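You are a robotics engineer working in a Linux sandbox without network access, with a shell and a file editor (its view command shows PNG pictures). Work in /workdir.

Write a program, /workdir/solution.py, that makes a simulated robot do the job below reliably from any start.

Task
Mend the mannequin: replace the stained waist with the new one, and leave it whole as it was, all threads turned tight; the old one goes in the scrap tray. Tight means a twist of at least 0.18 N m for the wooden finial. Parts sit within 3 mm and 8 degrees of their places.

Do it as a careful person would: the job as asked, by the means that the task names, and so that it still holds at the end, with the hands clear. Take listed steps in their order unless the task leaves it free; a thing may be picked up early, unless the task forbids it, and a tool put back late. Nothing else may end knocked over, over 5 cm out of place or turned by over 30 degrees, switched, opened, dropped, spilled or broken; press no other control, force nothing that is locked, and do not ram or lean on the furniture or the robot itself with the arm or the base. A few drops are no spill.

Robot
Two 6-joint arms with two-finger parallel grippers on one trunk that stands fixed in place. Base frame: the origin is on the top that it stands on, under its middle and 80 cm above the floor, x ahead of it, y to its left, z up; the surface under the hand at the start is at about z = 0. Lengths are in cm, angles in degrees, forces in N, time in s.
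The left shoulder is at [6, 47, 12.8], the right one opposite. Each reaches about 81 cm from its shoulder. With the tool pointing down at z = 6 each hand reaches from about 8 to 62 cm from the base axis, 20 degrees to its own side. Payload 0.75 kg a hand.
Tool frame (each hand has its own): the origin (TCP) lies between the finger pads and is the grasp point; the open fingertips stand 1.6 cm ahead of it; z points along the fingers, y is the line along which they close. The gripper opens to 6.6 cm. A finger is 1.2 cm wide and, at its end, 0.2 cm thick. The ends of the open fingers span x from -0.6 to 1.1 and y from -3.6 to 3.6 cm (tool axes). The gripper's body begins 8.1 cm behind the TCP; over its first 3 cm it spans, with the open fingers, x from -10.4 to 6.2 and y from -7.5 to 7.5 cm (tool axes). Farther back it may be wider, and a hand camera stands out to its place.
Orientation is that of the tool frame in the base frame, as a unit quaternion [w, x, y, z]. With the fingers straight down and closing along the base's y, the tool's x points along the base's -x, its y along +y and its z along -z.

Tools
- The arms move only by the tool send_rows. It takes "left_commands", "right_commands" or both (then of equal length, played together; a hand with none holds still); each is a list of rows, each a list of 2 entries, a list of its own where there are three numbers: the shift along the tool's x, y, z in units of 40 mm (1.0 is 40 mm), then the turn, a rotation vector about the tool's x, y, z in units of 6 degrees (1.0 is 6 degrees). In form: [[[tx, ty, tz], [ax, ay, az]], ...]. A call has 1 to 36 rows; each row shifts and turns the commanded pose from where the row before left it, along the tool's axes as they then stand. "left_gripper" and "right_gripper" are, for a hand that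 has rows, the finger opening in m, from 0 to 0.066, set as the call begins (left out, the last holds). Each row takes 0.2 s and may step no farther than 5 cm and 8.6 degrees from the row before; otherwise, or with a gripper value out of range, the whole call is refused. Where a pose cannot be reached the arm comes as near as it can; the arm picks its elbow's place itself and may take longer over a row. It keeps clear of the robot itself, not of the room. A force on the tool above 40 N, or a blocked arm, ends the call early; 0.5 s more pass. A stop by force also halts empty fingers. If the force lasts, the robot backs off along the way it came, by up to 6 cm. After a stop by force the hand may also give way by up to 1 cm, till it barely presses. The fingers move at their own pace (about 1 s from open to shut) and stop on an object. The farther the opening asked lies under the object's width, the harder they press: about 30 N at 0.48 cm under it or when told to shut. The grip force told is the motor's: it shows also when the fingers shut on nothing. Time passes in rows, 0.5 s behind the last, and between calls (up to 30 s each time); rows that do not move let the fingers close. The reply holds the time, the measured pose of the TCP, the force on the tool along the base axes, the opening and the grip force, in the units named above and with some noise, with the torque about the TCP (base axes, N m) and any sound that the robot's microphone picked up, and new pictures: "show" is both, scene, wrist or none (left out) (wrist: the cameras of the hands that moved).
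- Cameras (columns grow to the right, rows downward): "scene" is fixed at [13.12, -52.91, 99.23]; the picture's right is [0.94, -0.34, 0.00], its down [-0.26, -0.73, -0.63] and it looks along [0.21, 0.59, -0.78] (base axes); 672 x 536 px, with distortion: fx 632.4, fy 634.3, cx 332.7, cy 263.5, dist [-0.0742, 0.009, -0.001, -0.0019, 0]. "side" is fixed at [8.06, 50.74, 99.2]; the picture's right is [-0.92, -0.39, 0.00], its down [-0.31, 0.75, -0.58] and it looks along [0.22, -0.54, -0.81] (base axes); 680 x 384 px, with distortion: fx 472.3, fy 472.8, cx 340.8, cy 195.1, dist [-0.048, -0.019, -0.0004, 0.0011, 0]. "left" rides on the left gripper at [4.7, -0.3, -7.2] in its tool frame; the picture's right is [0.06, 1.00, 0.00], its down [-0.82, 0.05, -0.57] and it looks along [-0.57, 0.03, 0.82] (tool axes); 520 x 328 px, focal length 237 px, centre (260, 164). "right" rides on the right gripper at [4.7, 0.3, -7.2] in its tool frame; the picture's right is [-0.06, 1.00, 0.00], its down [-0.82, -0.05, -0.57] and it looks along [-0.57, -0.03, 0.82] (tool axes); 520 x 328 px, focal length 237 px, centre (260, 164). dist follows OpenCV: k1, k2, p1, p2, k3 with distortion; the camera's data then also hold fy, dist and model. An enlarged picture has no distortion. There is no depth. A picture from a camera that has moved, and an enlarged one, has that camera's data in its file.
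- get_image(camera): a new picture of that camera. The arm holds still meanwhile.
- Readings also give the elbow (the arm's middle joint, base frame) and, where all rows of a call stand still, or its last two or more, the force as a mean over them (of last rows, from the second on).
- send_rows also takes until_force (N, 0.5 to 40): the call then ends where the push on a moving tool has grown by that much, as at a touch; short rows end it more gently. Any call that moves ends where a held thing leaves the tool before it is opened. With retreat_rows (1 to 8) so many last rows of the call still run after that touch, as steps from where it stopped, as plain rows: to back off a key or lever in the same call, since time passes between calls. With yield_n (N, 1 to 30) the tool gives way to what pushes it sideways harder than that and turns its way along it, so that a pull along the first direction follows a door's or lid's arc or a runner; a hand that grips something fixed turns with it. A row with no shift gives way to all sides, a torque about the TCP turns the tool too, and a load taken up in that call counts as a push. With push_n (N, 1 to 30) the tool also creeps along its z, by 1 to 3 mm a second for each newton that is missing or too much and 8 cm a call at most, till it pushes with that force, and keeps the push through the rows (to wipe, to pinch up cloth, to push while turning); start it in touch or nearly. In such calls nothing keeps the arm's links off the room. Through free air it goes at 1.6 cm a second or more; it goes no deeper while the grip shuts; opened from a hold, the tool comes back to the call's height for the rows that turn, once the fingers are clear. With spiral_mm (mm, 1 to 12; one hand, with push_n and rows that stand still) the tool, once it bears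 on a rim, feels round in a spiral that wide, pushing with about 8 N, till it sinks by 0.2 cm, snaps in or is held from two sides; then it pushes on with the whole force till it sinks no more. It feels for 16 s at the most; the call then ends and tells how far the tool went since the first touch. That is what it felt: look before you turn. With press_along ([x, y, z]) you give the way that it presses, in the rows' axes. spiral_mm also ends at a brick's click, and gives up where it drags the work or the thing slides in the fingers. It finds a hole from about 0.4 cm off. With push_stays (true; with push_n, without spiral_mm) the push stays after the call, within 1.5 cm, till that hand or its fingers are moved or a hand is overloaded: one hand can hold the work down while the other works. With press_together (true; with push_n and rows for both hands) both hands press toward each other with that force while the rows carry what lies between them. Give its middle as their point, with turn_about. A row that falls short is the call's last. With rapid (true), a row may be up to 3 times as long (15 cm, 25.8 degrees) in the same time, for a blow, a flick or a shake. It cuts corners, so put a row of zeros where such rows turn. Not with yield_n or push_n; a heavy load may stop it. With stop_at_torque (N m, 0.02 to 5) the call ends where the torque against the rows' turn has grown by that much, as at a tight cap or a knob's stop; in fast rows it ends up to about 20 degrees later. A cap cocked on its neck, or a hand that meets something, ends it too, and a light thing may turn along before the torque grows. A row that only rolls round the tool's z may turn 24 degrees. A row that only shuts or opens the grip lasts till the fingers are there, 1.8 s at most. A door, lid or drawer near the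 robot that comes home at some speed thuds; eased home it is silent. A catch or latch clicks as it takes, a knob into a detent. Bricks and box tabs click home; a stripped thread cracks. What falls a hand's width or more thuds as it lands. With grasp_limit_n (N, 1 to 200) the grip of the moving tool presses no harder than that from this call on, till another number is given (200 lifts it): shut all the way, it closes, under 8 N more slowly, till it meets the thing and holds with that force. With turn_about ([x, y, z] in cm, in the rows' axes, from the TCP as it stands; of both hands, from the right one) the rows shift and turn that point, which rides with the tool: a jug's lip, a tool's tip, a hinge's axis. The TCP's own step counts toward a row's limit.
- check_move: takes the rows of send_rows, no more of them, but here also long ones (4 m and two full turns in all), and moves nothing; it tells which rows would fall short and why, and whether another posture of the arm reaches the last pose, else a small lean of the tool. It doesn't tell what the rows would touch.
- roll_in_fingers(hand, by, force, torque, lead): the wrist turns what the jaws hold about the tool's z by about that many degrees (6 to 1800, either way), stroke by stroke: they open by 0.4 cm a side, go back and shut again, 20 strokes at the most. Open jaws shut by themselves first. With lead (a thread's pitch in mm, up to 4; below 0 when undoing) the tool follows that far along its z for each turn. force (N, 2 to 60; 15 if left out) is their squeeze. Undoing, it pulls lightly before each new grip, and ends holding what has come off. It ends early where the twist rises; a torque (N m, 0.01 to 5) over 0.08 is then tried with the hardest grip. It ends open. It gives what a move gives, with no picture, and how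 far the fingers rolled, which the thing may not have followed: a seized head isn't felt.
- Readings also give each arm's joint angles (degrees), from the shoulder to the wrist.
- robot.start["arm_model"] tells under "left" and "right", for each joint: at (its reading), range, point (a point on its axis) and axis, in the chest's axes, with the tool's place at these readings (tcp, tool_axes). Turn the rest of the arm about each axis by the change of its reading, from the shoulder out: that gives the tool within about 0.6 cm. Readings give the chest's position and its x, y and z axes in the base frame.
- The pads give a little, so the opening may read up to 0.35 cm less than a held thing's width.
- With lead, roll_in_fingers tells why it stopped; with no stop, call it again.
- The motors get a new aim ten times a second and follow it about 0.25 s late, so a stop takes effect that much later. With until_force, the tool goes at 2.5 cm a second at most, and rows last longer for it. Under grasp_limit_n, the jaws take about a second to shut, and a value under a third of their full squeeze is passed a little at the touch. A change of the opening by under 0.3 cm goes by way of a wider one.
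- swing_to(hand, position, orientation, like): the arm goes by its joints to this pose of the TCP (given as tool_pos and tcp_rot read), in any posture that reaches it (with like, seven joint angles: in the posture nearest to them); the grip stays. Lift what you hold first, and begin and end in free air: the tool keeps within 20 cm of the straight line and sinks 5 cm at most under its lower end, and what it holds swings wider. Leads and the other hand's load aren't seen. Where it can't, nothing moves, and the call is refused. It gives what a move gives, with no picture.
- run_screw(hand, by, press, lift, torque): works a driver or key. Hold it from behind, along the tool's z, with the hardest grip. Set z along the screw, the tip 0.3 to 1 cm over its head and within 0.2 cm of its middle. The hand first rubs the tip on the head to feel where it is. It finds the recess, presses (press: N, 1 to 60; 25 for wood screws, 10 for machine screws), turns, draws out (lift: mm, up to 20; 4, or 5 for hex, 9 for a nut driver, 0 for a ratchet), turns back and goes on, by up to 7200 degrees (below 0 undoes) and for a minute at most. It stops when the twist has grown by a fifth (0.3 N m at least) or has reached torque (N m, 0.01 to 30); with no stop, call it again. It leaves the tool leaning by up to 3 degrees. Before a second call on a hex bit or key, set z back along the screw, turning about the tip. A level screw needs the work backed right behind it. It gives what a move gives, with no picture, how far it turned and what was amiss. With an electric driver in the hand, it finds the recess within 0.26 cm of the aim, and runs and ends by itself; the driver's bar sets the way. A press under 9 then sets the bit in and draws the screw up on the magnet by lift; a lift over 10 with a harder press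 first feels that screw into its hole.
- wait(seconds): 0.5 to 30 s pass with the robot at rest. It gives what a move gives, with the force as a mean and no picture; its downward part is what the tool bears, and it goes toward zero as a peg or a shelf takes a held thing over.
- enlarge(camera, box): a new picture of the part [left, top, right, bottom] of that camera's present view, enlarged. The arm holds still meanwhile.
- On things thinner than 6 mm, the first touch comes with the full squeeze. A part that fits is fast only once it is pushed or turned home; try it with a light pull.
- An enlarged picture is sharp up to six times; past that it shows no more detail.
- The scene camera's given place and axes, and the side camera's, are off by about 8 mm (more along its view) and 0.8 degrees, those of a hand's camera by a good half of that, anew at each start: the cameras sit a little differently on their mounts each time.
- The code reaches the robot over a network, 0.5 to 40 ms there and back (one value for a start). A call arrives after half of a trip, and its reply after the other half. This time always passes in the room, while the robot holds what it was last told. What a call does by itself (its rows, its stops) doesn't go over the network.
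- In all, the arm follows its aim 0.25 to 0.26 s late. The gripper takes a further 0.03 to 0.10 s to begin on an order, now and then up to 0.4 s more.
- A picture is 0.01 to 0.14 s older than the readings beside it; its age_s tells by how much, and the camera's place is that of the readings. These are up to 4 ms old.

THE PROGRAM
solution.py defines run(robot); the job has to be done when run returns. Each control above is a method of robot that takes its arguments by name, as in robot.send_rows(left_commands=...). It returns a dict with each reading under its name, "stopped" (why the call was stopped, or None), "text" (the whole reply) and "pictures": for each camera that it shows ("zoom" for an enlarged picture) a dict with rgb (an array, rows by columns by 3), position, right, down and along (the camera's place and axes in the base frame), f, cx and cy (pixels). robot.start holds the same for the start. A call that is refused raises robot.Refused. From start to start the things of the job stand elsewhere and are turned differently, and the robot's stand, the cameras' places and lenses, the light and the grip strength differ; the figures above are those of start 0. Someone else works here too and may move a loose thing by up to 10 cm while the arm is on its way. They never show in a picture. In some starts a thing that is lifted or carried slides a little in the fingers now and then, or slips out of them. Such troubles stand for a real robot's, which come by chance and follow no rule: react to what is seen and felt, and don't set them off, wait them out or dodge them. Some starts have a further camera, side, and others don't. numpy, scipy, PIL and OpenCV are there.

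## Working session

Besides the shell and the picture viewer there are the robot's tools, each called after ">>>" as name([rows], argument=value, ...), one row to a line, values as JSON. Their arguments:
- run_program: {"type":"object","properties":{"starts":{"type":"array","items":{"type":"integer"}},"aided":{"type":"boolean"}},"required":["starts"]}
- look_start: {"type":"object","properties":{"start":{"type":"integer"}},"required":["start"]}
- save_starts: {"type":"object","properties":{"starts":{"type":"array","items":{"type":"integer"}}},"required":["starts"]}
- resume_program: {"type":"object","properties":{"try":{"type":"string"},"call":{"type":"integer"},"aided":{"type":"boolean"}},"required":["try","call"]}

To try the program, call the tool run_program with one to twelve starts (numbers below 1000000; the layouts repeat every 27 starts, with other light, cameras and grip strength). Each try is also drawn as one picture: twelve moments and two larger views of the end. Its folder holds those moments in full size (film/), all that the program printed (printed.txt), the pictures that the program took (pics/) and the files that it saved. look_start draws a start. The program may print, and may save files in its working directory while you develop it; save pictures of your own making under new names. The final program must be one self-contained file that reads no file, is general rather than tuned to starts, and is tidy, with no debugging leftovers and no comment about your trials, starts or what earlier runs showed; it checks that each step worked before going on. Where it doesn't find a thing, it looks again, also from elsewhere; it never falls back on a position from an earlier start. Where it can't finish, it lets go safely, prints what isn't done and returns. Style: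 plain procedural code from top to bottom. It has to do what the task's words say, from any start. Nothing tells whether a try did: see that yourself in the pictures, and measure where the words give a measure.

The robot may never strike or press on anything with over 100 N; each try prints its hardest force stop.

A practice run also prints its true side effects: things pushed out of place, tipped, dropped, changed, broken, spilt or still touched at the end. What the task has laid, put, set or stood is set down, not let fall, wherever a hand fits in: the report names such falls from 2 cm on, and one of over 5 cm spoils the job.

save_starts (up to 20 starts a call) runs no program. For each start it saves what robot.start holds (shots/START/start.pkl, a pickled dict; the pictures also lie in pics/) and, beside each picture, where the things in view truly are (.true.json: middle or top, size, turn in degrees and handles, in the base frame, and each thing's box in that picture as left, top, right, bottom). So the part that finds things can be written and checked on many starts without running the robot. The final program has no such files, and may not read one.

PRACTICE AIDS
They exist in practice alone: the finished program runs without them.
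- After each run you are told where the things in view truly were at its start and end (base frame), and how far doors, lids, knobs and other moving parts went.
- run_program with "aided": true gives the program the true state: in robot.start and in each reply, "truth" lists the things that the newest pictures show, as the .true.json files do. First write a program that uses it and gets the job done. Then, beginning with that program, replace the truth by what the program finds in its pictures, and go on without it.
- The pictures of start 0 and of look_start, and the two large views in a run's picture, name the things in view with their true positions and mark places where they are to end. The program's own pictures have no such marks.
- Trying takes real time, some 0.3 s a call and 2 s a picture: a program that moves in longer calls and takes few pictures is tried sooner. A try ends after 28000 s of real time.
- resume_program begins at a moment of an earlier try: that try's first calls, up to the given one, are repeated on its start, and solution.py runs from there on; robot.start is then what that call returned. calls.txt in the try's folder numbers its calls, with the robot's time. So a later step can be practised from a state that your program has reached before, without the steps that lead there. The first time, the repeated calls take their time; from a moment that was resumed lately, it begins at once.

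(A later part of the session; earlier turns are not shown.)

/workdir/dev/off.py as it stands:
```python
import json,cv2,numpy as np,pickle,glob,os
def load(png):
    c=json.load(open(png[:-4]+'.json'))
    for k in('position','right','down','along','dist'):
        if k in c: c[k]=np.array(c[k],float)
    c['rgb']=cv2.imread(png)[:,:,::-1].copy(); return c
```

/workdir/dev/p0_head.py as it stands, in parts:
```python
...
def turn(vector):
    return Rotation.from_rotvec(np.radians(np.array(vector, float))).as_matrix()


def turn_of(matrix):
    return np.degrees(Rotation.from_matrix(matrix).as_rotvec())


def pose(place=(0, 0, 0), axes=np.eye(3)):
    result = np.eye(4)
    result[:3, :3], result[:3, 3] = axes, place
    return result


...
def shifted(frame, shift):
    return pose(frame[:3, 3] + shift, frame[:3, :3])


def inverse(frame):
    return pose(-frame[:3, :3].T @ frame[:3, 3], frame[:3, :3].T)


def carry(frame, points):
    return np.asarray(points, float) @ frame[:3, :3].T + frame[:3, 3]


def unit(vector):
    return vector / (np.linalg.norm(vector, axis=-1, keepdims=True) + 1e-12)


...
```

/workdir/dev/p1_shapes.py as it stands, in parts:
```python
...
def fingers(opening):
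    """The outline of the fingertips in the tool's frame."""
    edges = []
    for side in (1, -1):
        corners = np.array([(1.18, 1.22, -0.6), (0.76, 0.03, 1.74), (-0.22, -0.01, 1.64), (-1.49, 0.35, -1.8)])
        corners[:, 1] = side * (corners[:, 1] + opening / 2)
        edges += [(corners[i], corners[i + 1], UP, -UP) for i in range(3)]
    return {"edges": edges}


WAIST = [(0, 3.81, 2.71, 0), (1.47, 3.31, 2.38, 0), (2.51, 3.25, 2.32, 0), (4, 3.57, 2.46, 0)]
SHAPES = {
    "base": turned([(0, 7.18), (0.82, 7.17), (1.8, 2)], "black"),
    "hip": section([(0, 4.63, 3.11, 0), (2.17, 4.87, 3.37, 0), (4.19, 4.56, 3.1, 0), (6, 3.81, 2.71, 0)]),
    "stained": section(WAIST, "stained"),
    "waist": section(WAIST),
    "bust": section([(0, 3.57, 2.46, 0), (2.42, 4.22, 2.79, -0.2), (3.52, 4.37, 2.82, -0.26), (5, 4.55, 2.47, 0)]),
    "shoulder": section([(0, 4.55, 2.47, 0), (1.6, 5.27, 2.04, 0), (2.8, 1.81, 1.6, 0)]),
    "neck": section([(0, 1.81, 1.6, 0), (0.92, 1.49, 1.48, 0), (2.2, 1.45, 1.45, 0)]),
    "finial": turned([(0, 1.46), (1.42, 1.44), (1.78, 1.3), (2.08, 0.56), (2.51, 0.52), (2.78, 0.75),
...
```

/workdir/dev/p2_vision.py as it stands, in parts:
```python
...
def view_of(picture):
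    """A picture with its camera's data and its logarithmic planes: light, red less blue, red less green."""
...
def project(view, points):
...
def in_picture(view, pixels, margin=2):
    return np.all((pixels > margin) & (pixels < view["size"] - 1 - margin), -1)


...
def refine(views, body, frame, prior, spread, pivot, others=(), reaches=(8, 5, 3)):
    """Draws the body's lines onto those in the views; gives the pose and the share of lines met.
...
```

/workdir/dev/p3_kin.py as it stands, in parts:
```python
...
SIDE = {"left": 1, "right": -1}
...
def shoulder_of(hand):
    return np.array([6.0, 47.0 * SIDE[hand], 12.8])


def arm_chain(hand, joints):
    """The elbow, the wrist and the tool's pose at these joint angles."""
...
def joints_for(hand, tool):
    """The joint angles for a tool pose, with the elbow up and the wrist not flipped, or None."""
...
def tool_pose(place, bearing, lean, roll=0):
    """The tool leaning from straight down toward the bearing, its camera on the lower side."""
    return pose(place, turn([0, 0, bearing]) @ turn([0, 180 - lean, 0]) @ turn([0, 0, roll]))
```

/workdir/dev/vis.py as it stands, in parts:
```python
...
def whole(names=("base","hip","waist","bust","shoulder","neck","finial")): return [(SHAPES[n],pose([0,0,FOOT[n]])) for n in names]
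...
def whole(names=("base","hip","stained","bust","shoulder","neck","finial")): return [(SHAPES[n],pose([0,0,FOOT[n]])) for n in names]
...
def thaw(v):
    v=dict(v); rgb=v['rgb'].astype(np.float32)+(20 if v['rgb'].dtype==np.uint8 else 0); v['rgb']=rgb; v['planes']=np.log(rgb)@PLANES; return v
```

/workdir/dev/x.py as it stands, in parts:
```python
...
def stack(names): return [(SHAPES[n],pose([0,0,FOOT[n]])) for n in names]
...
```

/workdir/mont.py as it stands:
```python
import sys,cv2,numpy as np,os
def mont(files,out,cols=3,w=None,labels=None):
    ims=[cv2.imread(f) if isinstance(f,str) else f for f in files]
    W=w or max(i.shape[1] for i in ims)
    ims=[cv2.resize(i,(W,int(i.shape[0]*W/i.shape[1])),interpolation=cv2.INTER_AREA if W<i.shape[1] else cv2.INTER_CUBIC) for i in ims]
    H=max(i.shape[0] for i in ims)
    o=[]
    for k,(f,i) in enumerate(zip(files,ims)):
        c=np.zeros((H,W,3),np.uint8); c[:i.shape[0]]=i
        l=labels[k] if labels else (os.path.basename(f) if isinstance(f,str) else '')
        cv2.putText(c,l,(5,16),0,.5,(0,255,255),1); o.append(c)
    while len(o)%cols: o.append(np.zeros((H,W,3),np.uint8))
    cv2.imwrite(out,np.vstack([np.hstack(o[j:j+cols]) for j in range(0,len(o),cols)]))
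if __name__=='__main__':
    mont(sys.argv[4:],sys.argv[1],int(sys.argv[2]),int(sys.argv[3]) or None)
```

View /workdir/start0/pics/000_scene.png

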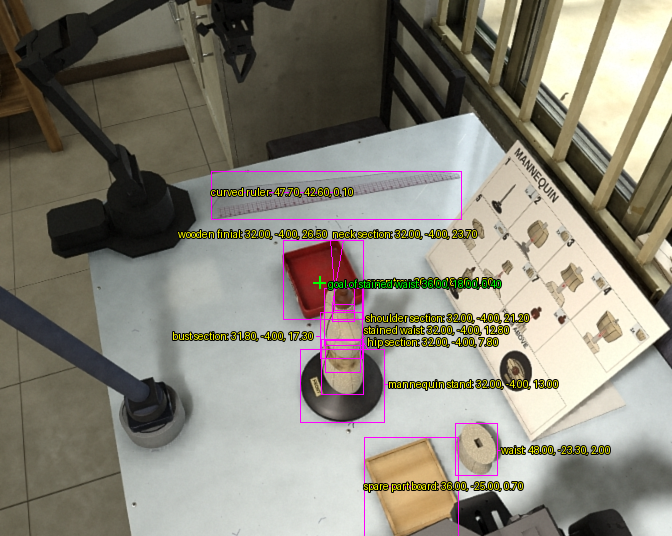

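```bash
cd /workdir; time python3 dev/fing.py 2>&1 | tail -22; python3 - <<'E'
import pickle
L=pickle.load(open('/workdir/runs/010_start1/log.pkl','rb'))
print(L['log'][0].keys(), [ (e['tag'],e.get('hand')) for e in L['log']], L['log'][0]['view'].keys(), L['log'][0]['view']['rgb'].dtype)
print({h:a['mount'][:3,3] for h,a in L['arms'].items()})
E
cat dev/e6.py; cat runs/010_start1/calls.txt | head -12
```

```text
left [[0.0599, -0.8169, -0.5737, 4.7], [0.9982, 0.0491, 0.0344, -0.3], [0.0, -0.5747, 0.8184, -7.2]] [0. 0. 0.]
right [[-0.0599, -0.8169, -0.5737, 4.7], [0.9982, -0.0491, -0.0344, 0.3], [-0.0, -0.5747, 0.8184, -7.2]] [0. 0. 0.]
16 [ 0.75 -0.04  1.61 -0.33  0.02  1.45  1.24  1.51 -1.67  0.4 ] 0.880611857661318
16 [ 0.76 -0.    1.72 -0.17 -0.05  1.52  1.24  0.87 -1.64  0.42] 0.5064407804502808
12 [ 0.76  0.01  1.71 -0.21 -0.03  1.57  1.19  1.16 -1.53  0.36] 0.3291654657693325
8 [ 0.76  0.02  1.72 -0.22 -0.02  1.61  1.18  1.23 -1.49  0.35] 0.2140712947262972
5 [ 0.76  0.02  1.73 -0.23 -0.01  1.63  1.18  1.22 -1.5   0.35] 0.1355697944691983
3 [ 0.76  0.02  1.73 -0.23 -0.01  1.65  1.17  1.24 -1.5   0.35] 0.09684451147599567
2 [ 0.76  0.02  1.73 -0.23 -0.01  1.65  1.17  1.23 -1.5   0.35] 0.08240364458959927
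2 [ 0.76  0.02  1.73 -0.23 -0.01  1.65  1.17  1.23 -1.5   0.35] 0.08223935255154
mean [ 0.01  0.05 -0.03  0.04  0.02 -0.02] [-0.   -0.04  0.03 -0.06 -0.02 -0.09] std [0.31 0.3  0.42 0.21 0.12 0.26]
[[ 0.27 -0.17 -0.32 -0.26  0.05  0.49]
 [-0.43 -0.12  0.44  0.03 -0.17 -0.44]
 [ 0.16  0.55  0.   -0.08 -0.08  0.01]
 [ 0.34 -0.08 -0.48 -0.08  0.08  0.21]
 [ 0.14 -0.17 -0.53 -0.18 -0.09  0.03]
 [-0.18 -0.27  0.4  -0.33 -0.05  0.17]]
dict_keys(['tag', 'view', 'M', 'read', 'true', 'hand', 'score']) [('roll0', 'right'), ('roll45', 'right'), ('roll90', 'right'), ('roll135', 'right'), ('roll90', 'right'), ('roll0', 'right'), ('roll-45', 'right'), ('roll-90', 'right'), ('roll-135', 'right'), ('roll0', 'right'), ('lean45 z30', 'right'), ('lean45 z22', 'right'), ('lean58 z16', 'right'), ('lean58 z28', 'right'), ('lean45 z30', 'left'), ('lean45 z22', 'left'), ('lean58 z16', 'left'), ('lean58 z28', 'left')] dict_keys(['frame', 'f', 'centre', 'dist', 'rgb', 'size', 'white']) uint8
{'left': array([ 4.52972098, -0.84390615, -7.19360278]), 'right': array([ 4.36724474,  0.38331729, -6.71093765])}
def run(robot):
    set_up_arms(robot); h='left'; arm=ARMS[h]
    T=tool_pose([24,8,32],-95,45); travel(robot,h,T); c=joints_for(h,arm['aim']); out=[]
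    def go(cs,tag):
        send(robot,h,[arm_chain(h,x)[2] for x in cs]); out.append((tag,TRUTH['t'],cs[-1].copy(),joints_for(h,arm['read'])))
    go([c]*3,'rest')
    for j in range(5):
        for d in [.2]*7+[-.2]*11+[0]:
            c=c+d*np.eye(6)[j]; go([c],'j%d'%j)
    A=np.array([.6,1.2,.9,.8,.8,.6]); g=np.random.default_rng(1); c0=c.copy()
    for mode,pat in (('d1',[1,-.85,.7,-.55,.4,-.25,.1,0]),('d2',[1,1,-.8,-.8,.6,.6,-.4,-.4,.2,.2,0]),('d3',[1.6,-1.3,1,-.7,.4,-.15,0]),('plain',[0,0])):
        for k in range(8):
            c=c0+g.normal(size=6)*.4; go([c+A*p for p in pat],mode)
    for k in range(8):
        c=c0+g.normal(size=6)*.4; go([c-A*p for p in (2,2,1.5,1.1,.7,.4,.2,0)],'uni')
    pickle.dump(out,open('o.pkl','wb'))
1 2.2 s send_rows
2 2.2 s get_image
3 5.7 s send_rows
4 7.1 s send_rows
5 8.4 s send_rows
6 9.7 s send_rows
7 11.0 s send_rows
8 12.3 s send_rows
9 13.7 s send_rows
10 15.0 s send_rows
11 16.5 s send_rows
12 17.9 s send_rows
real	0m7.276s
user	0m6.928s
sys	0m0.385s
```

```bash
cd /workdir; python3 - <<'E'
import re
s=open('dev/p1_shapes.py').read()
s=s.replace("[(1.18, 1.22, -0.6), (0.76, 0.03, 1.74), (-0.22, -0.01, 1.64), (-1.49, 0.35, -1.8)]","[(1.17, 1.23, -0.6), (0.76, 0.02, 1.73), (-0.23, -0.01, 1.65), (-1.5, 0.35, -1.8)]")
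s=s.replace("WAIST = [(0, 3.81, 2.71, 0), (1.47, 3.31, 2.38, 0), (2.51, 3.25, 2.32, 0), (4, 3.57, 2.46, 0)]","WAIST = [(0, 3.83, 2.72, 0), (1.55, 3.28, 2.38, 0), (2.56, 3.3, 2.38, 0), (4, 3.58, 2.47, 0)]")
s=s.replace("[(0, 4.63, 3.11, 0), (2.17, 4.87, 3.37, 0), (4.19, 4.56, 3.1, 0), (6, 3.81, 2.71, 0)]","[(0, 4.63, 3.11, 0), (2.28, 4.87, 3.37, 0), (4.31, 4.52, 3.08, 0), (6, 3.83, 2.72, 0)]")
s=s.replace("[(0, 3.57, 2.46, 0), (2.42, 4.22, 2.79, -0.2), (3.52, 4.37, 2.82, -0.26), (5, 4.55, 2.47, 0)]","[(0, 3.58, 2.47, 0), (2.6, 4.26, 2.83, -0.22), (3.6, 4.38, 2.8, -0.26), (5, 4.56, 2.47, 0)]")
s=s.replace("(0, 4.55, 2.47, 0), (1.6","(0, 4.56, 2.47, 0), (1.6").replace("(0.92, 1.49, 1.48, 0)","(0.88, 1.5, 1.48, 0)")
open('dev/p1_shapes.py','w').write(s)
E
cat > dev/a6.py <<'E'
from vis import *
from scipy.optimize import least_squares
def nominal(hand):
    s=1 if hand=='left' else -1
    axes=np.array([[0.06*s,-0.8169,-0.5737],[0.9982,0.049*s,0.0344*s],[0,-0.5747,0.8184]])
    return pose([4.7,-0.3*s,-7.2],Rotation.from_matrix(axes).as_matrix())
for run in sys.argv[1:]:
  D=pickle.load(open(f'runs/{run}/log.pkl','rb')); L=D['log']
  for h in('right','left'):
    E=[e for e in L if e.get('hand')==h]
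    if not E: continue
    mount=D['arms'][h]['mount']
    for e in E:
        v=thaw(e['view']); T=e['true']; M=e['M']
        seen,s=refine([v],whole(),M,M,np.array([1,1,1,3,3,3.]),carry(inverse(M),T[:3,3]),[({'opening':6.6},T)],(5,3,3))
        e['true']=M@inverse(seen)@T; e['s']=s
    print([round(e['s'],2) for e in E])
    def res(x):
        o=[]
        for e in E:
            T=arm_chain(h,joints_for(h,e['read'])+x[:6])[2]; T=shifted(T,x[6:9])@pose(x[9:12],turn(x[12:15]))
            o.append(np.r_[e['true'][:3,3]-T[:3,3],turn_of(e['true'][:3,:3]@T[:3,:3].T)])
        return np.array(o)
    for name,sp in(('joints only',[3]*6+[.03]*3+[.1]*3+[.3]*3),('free',[3]*6+[.3]*3+[1]*3+[2]*3)):
        r=least_squares(lambda x:np.r_[(res(x)/([.08]*3+[.3]*3)).ravel(),x/sp],np.zeros(15))
        print(run,h,name,r.x[:6],r.x[6:9],r.x[9:12],r.x[12:],'\n    rms',np.sqrt((res(r.x)**2).mean(0)),'max',np.abs(res(r.x)).max(0))
E
python3 dev/a6.py 010_start1 010_start9 010_start22
```

```text
[0.5, 0.57, 0.56, 0.64, 0.55, 0.51, 0.58, 0.56, 0.64, 0.51, 0.7, 0.69, 0.64, 0.7]
010_start1 right joints only [-0.1  -0.54  0.84  2.12 -1.49 -0.31] [-0.05 -0.07 -0.02] [ 0.19  0.01 -0.18] [ 0.2  -0.38 -0.  ] 
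    rms [0.08 0.07 0.09 0.38 0.38 0.22] max [0.19 0.19 0.2  0.77 0.61 0.45]
010_start1 right free [-0.79  0.33 -0.11  1.97 -1.33 -0.64] [-0.77 -0.19  0.13] [ 0.2  -0.01 -0.21] [ 0.05 -0.45 -0.29] 
    rms [0.05 0.04 0.07 0.31 0.16 0.19] max [0.14 0.08 0.14 0.7  0.33 0.45]
[0.7, 0.67, 0.67, 0.73]
010_start1 left joints only [-0.15 -1.22  1.02 -4.09 -2.22 -4.28] [-0.01  0.   -0.01] [ 0.15 -0.09  0.01] [-0.85 -0.33 -0.04] 
    rms [0.04 0.12 0.06 0.51 0.42 0.39] max [0.05 0.19 0.08 0.85 0.55 0.7 ]
010_start1 left free [ 1.   -1.14  0.2  -4.98 -2.63 -1.88] [-0.13  0.17 -0.18] [ 0.72 -0.62  0.06] [-1.    0.37 -0.84] 
    rms [0.05 0.07 0.07 0.4  0.35 0.21] max [0.08 0.1  0.12 0.68 0.46 0.29]
[0.58, 0.53, 0.6, 0.65, 0.59, 0.6, 0.61, 0.62, 0.62, 0.57, 0.7, 0.7, 0.65, 0.74]
010_start9 right joints only [-1.49 -0.76  0.49  2.99  0.61 -0.77] [0.01 0.03 0.01] [ 0.16  0.02 -0.1 ] [ 0.05 -0.68 -0.01] 
    rms [0.03 0.07 0.06 0.58 0.14 0.13] max [0.1  0.19 0.16 1.88 0.36 0.27]
010_start9 right free [-1.55 -0.87  0.47  3.04  0.78 -0.56] [ 0.02  0.15 -0.14] [ 0.17  0.01 -0.18] [ 0.07 -0.72 -0.25] 
    rms [0.03 0.06 0.06 0.58 0.14 0.12] max [0.1  0.18 0.12 1.83 0.36 0.23]
[0.68, 0.72, 0.71, 0.7]
010_start9 left joints only [ 0.08  0.07 -0.45  1.28  1.68 -1.62] [ 0.01  0.   -0.  ] [ 0.06  0.06 -0.01] [ 0.62 -0.24 -0.02] 
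    rms [0.03 0.07 0.02 0.44 0.13 0.16] max [0.05 0.1  0.03 0.71 0.19 0.24]
010_start9 left free [-0.22 -0.99  0.19  1.7   1.14 -1.61] [ 0.04  0.07 -0.12] [0.07 0.31 0.38] [ 1.29 -0.02 -0.72] 
    rms [0.04 0.06 0.03 0.27 0.1  0.04] max [0.06 0.08 0.05 0.42 0.11 0.06]Traceback (most recent call last):
  File "/workdir/dev/a6.py", line 8, in <module>
    D=pickle.load(open(f'runs/{run}/log.pkl','rb')); L=D['log']
                  ~~~~^^^^^^^^^^^^^^^^^^^^^^^^^^^^
FileNotFoundError: [Errno 2] No such file or directory: 'runs/010_start22/log.pkl'
```

```bash
cd /workdir; cat > dev/a7.py <<'E'
from vis import *
for i in range(27):
    s=pickle.load(open(f'shots/{i}/start.pkl','rb')); T={}
    for c in s['pictures']:
        for t in json.load(open(f'shots/{i}/pics/000_{c}.true.json'))['things']:
            if 'centre' in t: T.setdefault(t['name'],t)
    f=lambda n:(T[n]['centre'][:2],T[n]['yaw']) if n in T else None
    print(i,[k for k in s['pictures'] if k in('scene','side')],np.round(s['pictures']['scene']['position']),np.round(s['left_tool_pos']),s['chest position'],f('mannequin stand'),f('waist'),f('scrap tray'),f('spare part board'))
print({k:(v['centre'],v.get('size')) for k,v in T.items()})
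E
python3 dev/a7.py
```

```text
0 ['scene', 'side'] [ 13. -53.  99.] [30. 47. 32.] [-0.0, -0.01, 12.8] ([32.0, -4.0], -90.0) ([48.0, -23.3], 91.0) ([36.0, 18.0], -90.0) ([36.0, -25.0], -90.0)
1 ['scene', 'side'] [-23. -47.  87.] [30. 47. 33.] [-0.01, 0.01, 12.81] ([20.9, -5.8], -63.0) ([39.3, -7.9], -3.0) ([36.0, 18.0], -90.0) ([36.0, -25.0], -90.0)
2 ['scene', 'side'] [  7. -55.  95.] [30. 47. 33.] [-0.01, 0.01, 12.78] ([32.0, -4.0], -90.0) ([41.2, -15.3], -168.0) ([36.0, 18.0], -90.0) ([36.0, -25.0], -90.0)
3 ['scene', 'side'] [ 6. 57. 96.] [30. 47. 32.] [-0.01, 0.02, 12.8] ([20.8, -7.8], -77.0) ([39.0, -1.2], -108.0) ([34.4, 17.7], -91.0) ([36.6, -25.5], -90.0)
4 ['scene', 'side'] [ -0. -59.  98.] [32. 27. 40.] [-0.01, -0.0, 12.8] ([21.6, 6.8], -82.0) ([39.9, 12.0], 174.0) ([36.0, 28.0], -90.0) None
5 ['scene', 'side'] [-22. -59.  71.] [30. 47. 33.] [-0.0, -0.01, 12.81] ([32.0, 1.0], -90.0) ([48.8, -14.9], 21.0) ([36.0, 23.0], -90.0) ([36.0, -20.0], -90.0)
6 ['scene', 'side'] [-25. -51.  83.] [30. 47. 32.] [0.0, -0.0, 12.81] ([32.0, -4.0], -90.0) ([21.6, -17.3], 165.0) ([36.0, 18.0], -90.0) ([36.0, -25.0], -90.0)
7 ['scene', 'side'] [  3. -61.  91.] [30. 47. 32.] [-0.01, 0.0, 12.79] ([32.0, 1.0], -90.0) ([23.4, -12.1], -10.0) ([36.0, 23.0], -90.0) ([36.7, -19.1], -91.0)
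8 ['scene', 'side'] [-28. -54.  74.] [30. 47. 32.] [0.0, 0.0, 12.8] ([28.2, -4.5], -87.0) ([25.9, -21.4], 102.0) ([36.0, 18.0], -90.0) ([36.0, -25.0], -90.0)
9 ['scene', 'side'] [ 9. 54. 99.] [30. 47. 32.] [0.01, 0.01, 12.8] ([22.2, -4.6], -95.0) ([37.1, -12.0], -84.0) ([34.9, 17.4], -90.0) ([35.5, -24.8], -83.0)
10 ['scene', 'side'] [ -7. -56.  88.] [30. 47. 33.] [0.01, 0.0, 12.8] ([31.4, 5.6], -87.0) ([34.8, -17.3], 79.0) ([36.0, 28.0], -90.0) None
11 ['scene', 'side'] [-24.  55.  80.] [30. 47. 33.] [-0.0, -0.01, 12.82] ([22.0, 4.3], -63.0) ([41.0, 3.6], -61.0) ([36.0, 23.0], -90.0) ([35.2, -19.6], -88.0)
12 ['scene', 'side'] [42. 75. 77.] [30. 47. 33.] [-0.0, -0.01, 12.81] ([29.7, 0.3], -90.0) ([21.9, -20.7], -78.0) ([36.0, 23.0], -90.0) ([37.2, -18.8], -88.0)
13 ['scene', 'side'] [-17. -58.  82.] [30. 47. 33.] [-0.01, -0.01, 12.79] ([21.8, 9.5], -92.0) ([45.3, -11.1], 136.0) ([36.0, 28.0], -90.0) None
14 ['scene', 'side'] [-19. -55.  78.] [30. 47. 32.] [-0.01, 0.01, 12.79] ([32.0, -4.0], -90.0) ([31.3, -15.0], 0.0) ([35.3, 17.9], -91.0) ([36.2, -24.8], -92.0)
15 ['scene', 'side'] [ -5. -44. 100.] [30. 47. 32.] [-0.0, -0.0, 12.81] ([22.3, -2.5], -94.0) ([37.1, -7.7], -66.0) ([36.0, 18.0], -90.0) ([36.5, -24.8], -87.0)
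16 ['scene', 'side'] [ -9. -60.  85.] [30. 47. 32.] [0.0, 0.0, 12.81] ([29.3, -4.2], -93.0) ([21.9, -19.3], -68.0) ([36.0, 18.0], -90.0) ([36.4, -24.8], -91.0)
17 ['scene', 'side'] [-24. -54.  74.] [30. 47. 33.] [-0.01, -0.01, 12.8] ([32.0, -4.0], -90.0) ([38.9, -22.5], -67.0) ([36.9, 17.9], -89.0) ([37.1, -24.4], -89.0)
18 ['scene', 'side'] [-12. -61.  83.] [30. 47. 33.] [0.01, -0.0, 12.8] ([21.2, 5.1], -82.0) ([45.5, -7.0], 38.0) ([36.0, 23.0], -90.0) ([35.1, -21.0], -88.0)
19 ['scene', 'side'] [  3. -58.  93.] [30. 47. 32.] [0.0, -0.0, 12.81] ([21.3, -6.9], -109.0) ([49.2, -7.5], 119.0) ([36.0, 18.0], -90.0) ([36.0, -25.0], -90.0)
20 ['scene', 'side'] [-28. -62. 121.] [30. 47. 32.] [0.02, 0.01, 12.8] ([32.0, -4.0], -90.0) ([25.8, -17.3], -113.0) ([36.0, 18.0], -90.0) ([36.6, -24.6], -88.0)
21 ['scene', 'side'] [-25.  70. 118.] [30. 47. 33.] [0.01, 0.0, 12.81] ([32.0, -4.0], -90.0) ([25.5, -21.0], 56.0) ([36.0, 18.0], -90.0) ([35.3, -25.3], -99.0)
22 ['scene', 'side'] [-19. -49.  88.] [30. 47. 32.] [-0.0, -0.01, 12.8] ([24.4, -3.6], -92.0) ([39.2, -5.3], -90.0) ([36.0, 18.0], -90.0) ([35.8, -24.4], -81.0)
23 ['scene', 'side'] [ -6. -63.  84.] [30. 47. 33.] [-0.0, -0.03, 12.78] ([32.0, 1.0], -90.0) ([22.0, -17.0], 168.0) ([36.0, 23.0], -90.0) ([37.2, -19.1], -89.0)
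24 ['scene', 'side'] [-33. -74. 110.] [30. 47. 32.] [0.02, -0.0, 12.82] ([32.0, -4.0], -90.0) ([22.9, -17.3], -161.0) ([36.0, 18.0], -90.0) ([36.0, -25.0], -90.0)
25 ['scene', 'side'] [-12. -43.  98.] [30. 47. 33.] [-0.01, -0.0, 12.81] ([22.7, 7.8], -90.0) ([46.8, -3.6], 168.0) ([36.0, 28.0], -90.0) None
26 ['scene', 'side'] [  9. -53.  99.] [30. 47. 32.] [-0.02, -0.0, 12.81] ([23.9, 3.7], -92.0) ([38.8, 8.6], -68.0) ([36.0, 28.0], -90.0) None
{'mannequin stand': ([23.9, 3.7, 13.0], [14.4, 14.4, 26.0]), 'hip section': ([23.9, 3.7, 7.8], [9.6, 6.6, 6.0]), 'waist': ([38.8, 8.6, 2.0], [7.6, 5.4, 4.0]), 'bust section': ([23.6, 3.7, 17.3], [9.0, 5.6, 5.0]), 'shoulder section': ([23.9, 3.7, 21.2], [10.4, 4.8, 2.8]), 'neck section': ([23.9, 3.7, 23.7], [3.6, 3.2, 2.2]), 'wooden finial': ([23.9, 3.7, 26.5], [2.9, 2.9, 3.4]), 'stained waist': ([23.9, 3.7, 12.8], [7.6, 5.4, 4.0]), 'green tape measure': ([25.6, -51.0, 0.2], None), 'yellow tailor chalk': ([37.6, -46.2, 0.4], [5.3, 5.5, 0.8]), 'pattern weight': ([38.0, -58.0, 2.0], [5.6, 5.6, 3.9]), 'curved ruler': ([47.7, 52.6, 0.1], [8.2, 56.0, 0.2]), 'scrap tray': ([36.0, 28.0, 1.5], [15.0, 12.0, 3.0])}
```

```bash
cd /workdir; python3 mont.py v/a.png 3 560 shots/1/pics/000_scene.png shots/2/pics/000_scene.png shots/10/pics/000_scene.png shots/14/pics/000_scene.png shots/20/pics/000_scene.png shots/23/pics/000_side.png
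```

```text
(no output)
```

View /workdir/v/a.png

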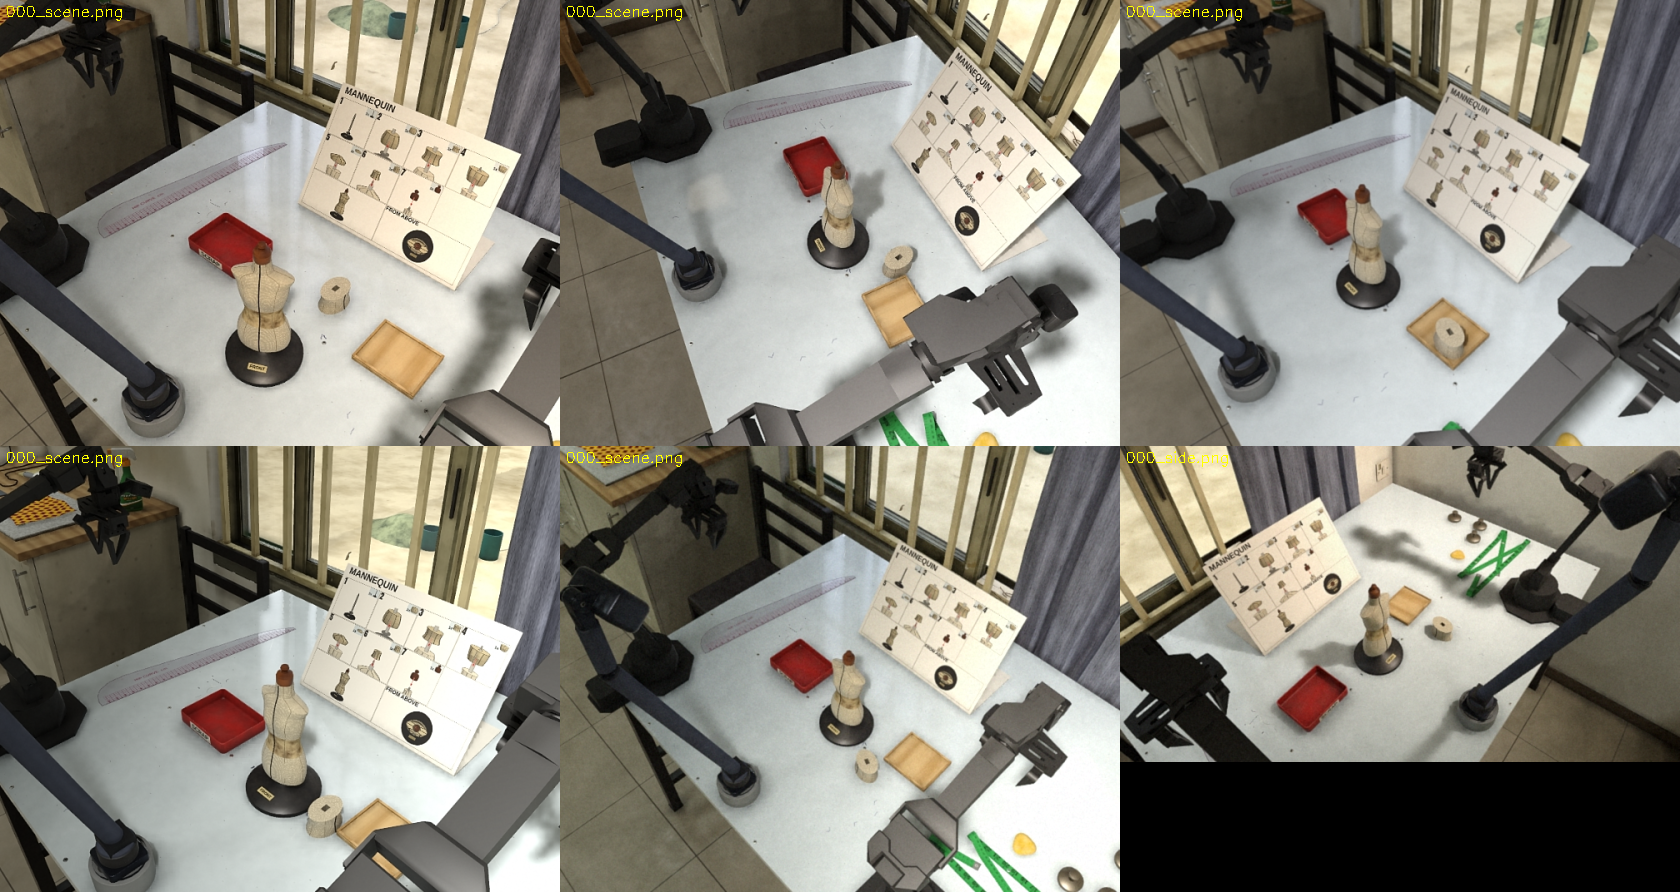

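```bash
cd /workdir; cat > dev/a8.py <<'E'
from vis import *
cams=[]
for i in range(27):
    s=pickle.load(open(f'shots/{i}/start.pkl','rb')); cams.append(view_of(s['pictures']['scene']))
x,y=np.meshgrid(np.arange(16.,53,2),np.arange(-32.,35,2)); P=np.stack([x.ravel(),y.ravel(),0*x.ravel()],1)
print('in picture',[int(100*in_picture(v,project(v,P)).mean()) for v in cams])
def sph(h,T):
    q=joints_for(h,T); e,w,t=arm_chain(h,q); s=shoulder_of(h)
    pts=[s+(e-s)*k for k in np.linspace(0,1,8)]+[e+(w-e)*k for k in np.linspace(0,1,10)]; r=[3]*8+[4]*10
    for p,rr in [((0,0,-15),4),((0,5,-10),3),((0,-5,-10),3),((-7,0,-10),3.5),((4,0,-8),2),((0,4,-4),2),((0,-4,-4),2),((0,3,0),1),((0,-3,0),1)]: pts.append(carry(t,p)); r.append(rr)
    return np.array(pts),np.array(r),q
for X,Y,Z,b in [(30,47,32,0),(24,38,32,-25),(22,52,18,17),(24,56,24,27),(24,56,32,27),(20,56,24,33),(20,58,24,38),(24,60,24,36),(26,56,24,24),(26,56,20,24)]:
    S=[sph(h,tool_pose([X,Y*sd,Z],b*sd,0)) for h,sd in SIDE.items()]; c=np.concatenate([s[0] for s in S]); r=np.concatenate([s[1] for s in S]); o=[]
    for v in cams:
        e=v['frame'][:3,3]; d=unit(P-e); t=(c-e)@d.T; dist=np.sqrt(np.maximum(np.sum((c-e)**2,1)[:,None]-t**2,0)); o.append(int(100*(dist<r[:,None]).any(0).mean()))
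    print((X,Y,Z),S[0][2].round(),o)
E
python3 dev/a8.py
```

```text
in picture [96, 99, 100, 100, 100, 94, 99, 100, 100, 100, 99, 100, 100, 100, 95, 99, 99, 99, 100, 100, 100, 100, 96, 99, 100, 90, 86]
(30, 47, 32) [  0. -20.  93.   0. 107.   0.] [1, 0, 4, 9, 8, 15, 0, 14, 4, 6, 6, 6, 21, 11, 7, 0, 15, 5, 17, 10, 2, 14, 0, 21, 16, 0, 1]
(24, 38, 32) [-27. -27.  98.   0. 109.  -2.] [20, 1, 26, 29, 26, 11, 1, 34, 1, 25, 21, 5, 6, 13, 7, 7, 26, 2, 23, 30, 11, 21, 3, 31, 17, 5, 21]
(22, 52, 18) [ 17. -37. 131.  -0.  85.   0.] [0, 0, 0, 0, 0, 23, 1, 0, 13, 0, 0, 7, 0, 4, 5, 0, 2, 10, 5, 0, 0, 4, 0, 4, 9, 0, 0]
(24, 56, 24) [ 27. -30. 116.   0.  94.  -0.] [0, 0, 0, 0, 0, 32, 4, 0, 17, 0, 0, 13, 1, 9, 11, 0, 5, 16, 9, 0, 1, 6, 0, 7, 14, 0, 0]
(24, 56, 32) [ 27. -27.  98.   0. 109.  -0.] [0, 0, 0, 0, 0, 30, 4, 1, 14, 0, 2, 15, 0, 14, 14, 0, 10, 15, 16, 0, 1, 10, 0, 14, 18, 0, 0]
(20, 56, 24) [ 33. -37. 120.   0.  97.  -0.] [0, 1, 0, 0, 0, 35, 6, 0, 23, 0, 0, 15, 0, 9, 11, 0, 4, 20, 8, 0, 1, 6, 0, 6, 13, 0, 0]
(20, 58, 24) [ 38. -34. 119.  -0.  96.   0.] [0, 2, 0, 0, 0, 38, 8, 0, 25, 0, 0, 17, 0, 10, 14, 0, 5, 23, 9, 0, 1, 6, 1, 5, 14, 0, 0]
(24, 60, 24) [ 36. -26. 113.   0.  93.  -0.] [0, 1, 0, 0, 0, 30, 5, 0, 16, 0, 1, 14, 0, 11, 13, 0, 5, 16, 9, 0, 2, 6, 1, 6, 15, 0, 0]
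(26, 56, 24) [ 24. -26. 113.  -0.  93.   0.] [0, 0, 0, 0, 0, 28, 3, 0, 13, 0, 0, 12, 2, 10, 10, 0, 6, 13, 10, 0, 1, 6, 0, 8, 15, 0, 0]
(26, 56, 20) [ 24. -26. 121.  -0.  86.   0.] [0, 0, 0, 0, 0, 27, 3, 0, 13, 0, 0, 11, 1, 8, 9, 0, 4, 13, 8, 0, 1, 5, 0, 6, 13, 0, 0]
```

```bash
cd /workdir; sed -i 's/^for X,Y,Z,b in .*/for X,Y,Z,b,l in [(32,56,22,19,0),(38,56,22,16,0),(38,56,16,16,0),(44,56,20,13,20),(40,56,20,15,30),(36,56,20,17,45),(30,56,20,20,45),(20,47,24,0,30),(40,47,20,0,30),(30,52,20,12,20)]:/; s/b\*sd,0))/b*sd,l))/; s/print((X,Y,Z)/print((X,Y,Z,l)/' dev/a8.py; python3 dev/a8.py
```

```text
in picture [96, 99, 100, 100, 100, 94, 99, 100, 100, 100, 99, 100, 100, 100, 95, 99, 99, 99, 100, 100, 100, 100, 96, 99, 100, 90, 86]
(32, 56, 22, 0) [ 19. -16. 108.  -0.  88.   0.] [0, 0, 0, 0, 0, 15, 0, 1, 4, 0, 1, 6, 6, 7, 5, 0, 6, 5, 10, 0, 0, 7, 0, 9, 11, 0, 0]
(38, 56, 22, 0) [16. -5. 97.  0. 88. -0.] [0, 0, 0, 0, 0, 4, 0, 1, 0, 0, 0, 1, 14, 2, 1, 0, 4, 0, 6, 0, 0, 4, 0, 8, 7, 0, 0]
(38, 56, 16, 0) [ 16.  -4. 107.   0.  76.  -0.] [0, 0, 0, 0, 0, 2, 0, 1, 0, 0, 0, 1, 7, 2, 1, 0, 3, 0, 5, 0, 0, 3, 0, 6, 6, 0, 0]
(44, 56, 20, 20) [ 13.  -6. 105.  -0.  61.   0.] [0, 0, 0, 0, 0, 4, 0, 1, 0, 0, 0, 2, 13, 3, 2, 0, 5, 0, 6, 0, 0, 5, 0, 9, 8, 0, 0]
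(40, 56, 20, 30) [ 15. -19. 120.   0.  49.  -0.] [0, 0, 0, 0, 0, 17, 0, 0, 6, 0, 0, 6, 6, 7, 6, 0, 5, 6, 9, 0, 0, 6, 0, 7, 11, 0, 0]
(36, 56, 20, 45) [ 16. -34. 137.   1.  32.  -1.] [0, 0, 0, 0, 0, 22, 1, 0, 11, 0, 0, 6, 2, 3, 4, 0, 2, 9, 3, 0, 0, 3, 0, 2, 7, 0, 0]
(30, 56, 20, 45) [ 21. -48. 144.  -1.  39.   2.] [0, 0, 0, 0, 0, 13, 0, 0, 7, 0, 0, 3, 0, 1, 2, 0, 0, 4, 1, 0, 0, 1, 0, 1, 4, 0, 0]
(20, 47, 24, 30) [  0. -64. 134.   0.  79.   0.] [0, 0, 0, 1, 1, 14, 0, 2, 4, 1, 1, 6, 0, 5, 4, 0, 6, 4, 8, 1, 0, 6, 0, 8, 10, 0, 0]
(40, 47, 20, 30) [  0. -22. 122.   0.  49.   0.] [0, 0, 0, 2, 1, 16, 0, 5, 4, 0, 1, 6, 19, 8, 5, 0, 9, 5, 11, 2, 0, 9, 0, 12, 13, 0, 0]
(30, 52, 20, 20) [ 12. -35. 129.   0.  66.  -0.] [0, 0, 0, 0, 0, 23, 0, 0, 10, 0, 0, 7, 4, 5, 5, 0, 4, 9, 6, 0, 0, 5, 0, 6, 11, 0, 0]
```

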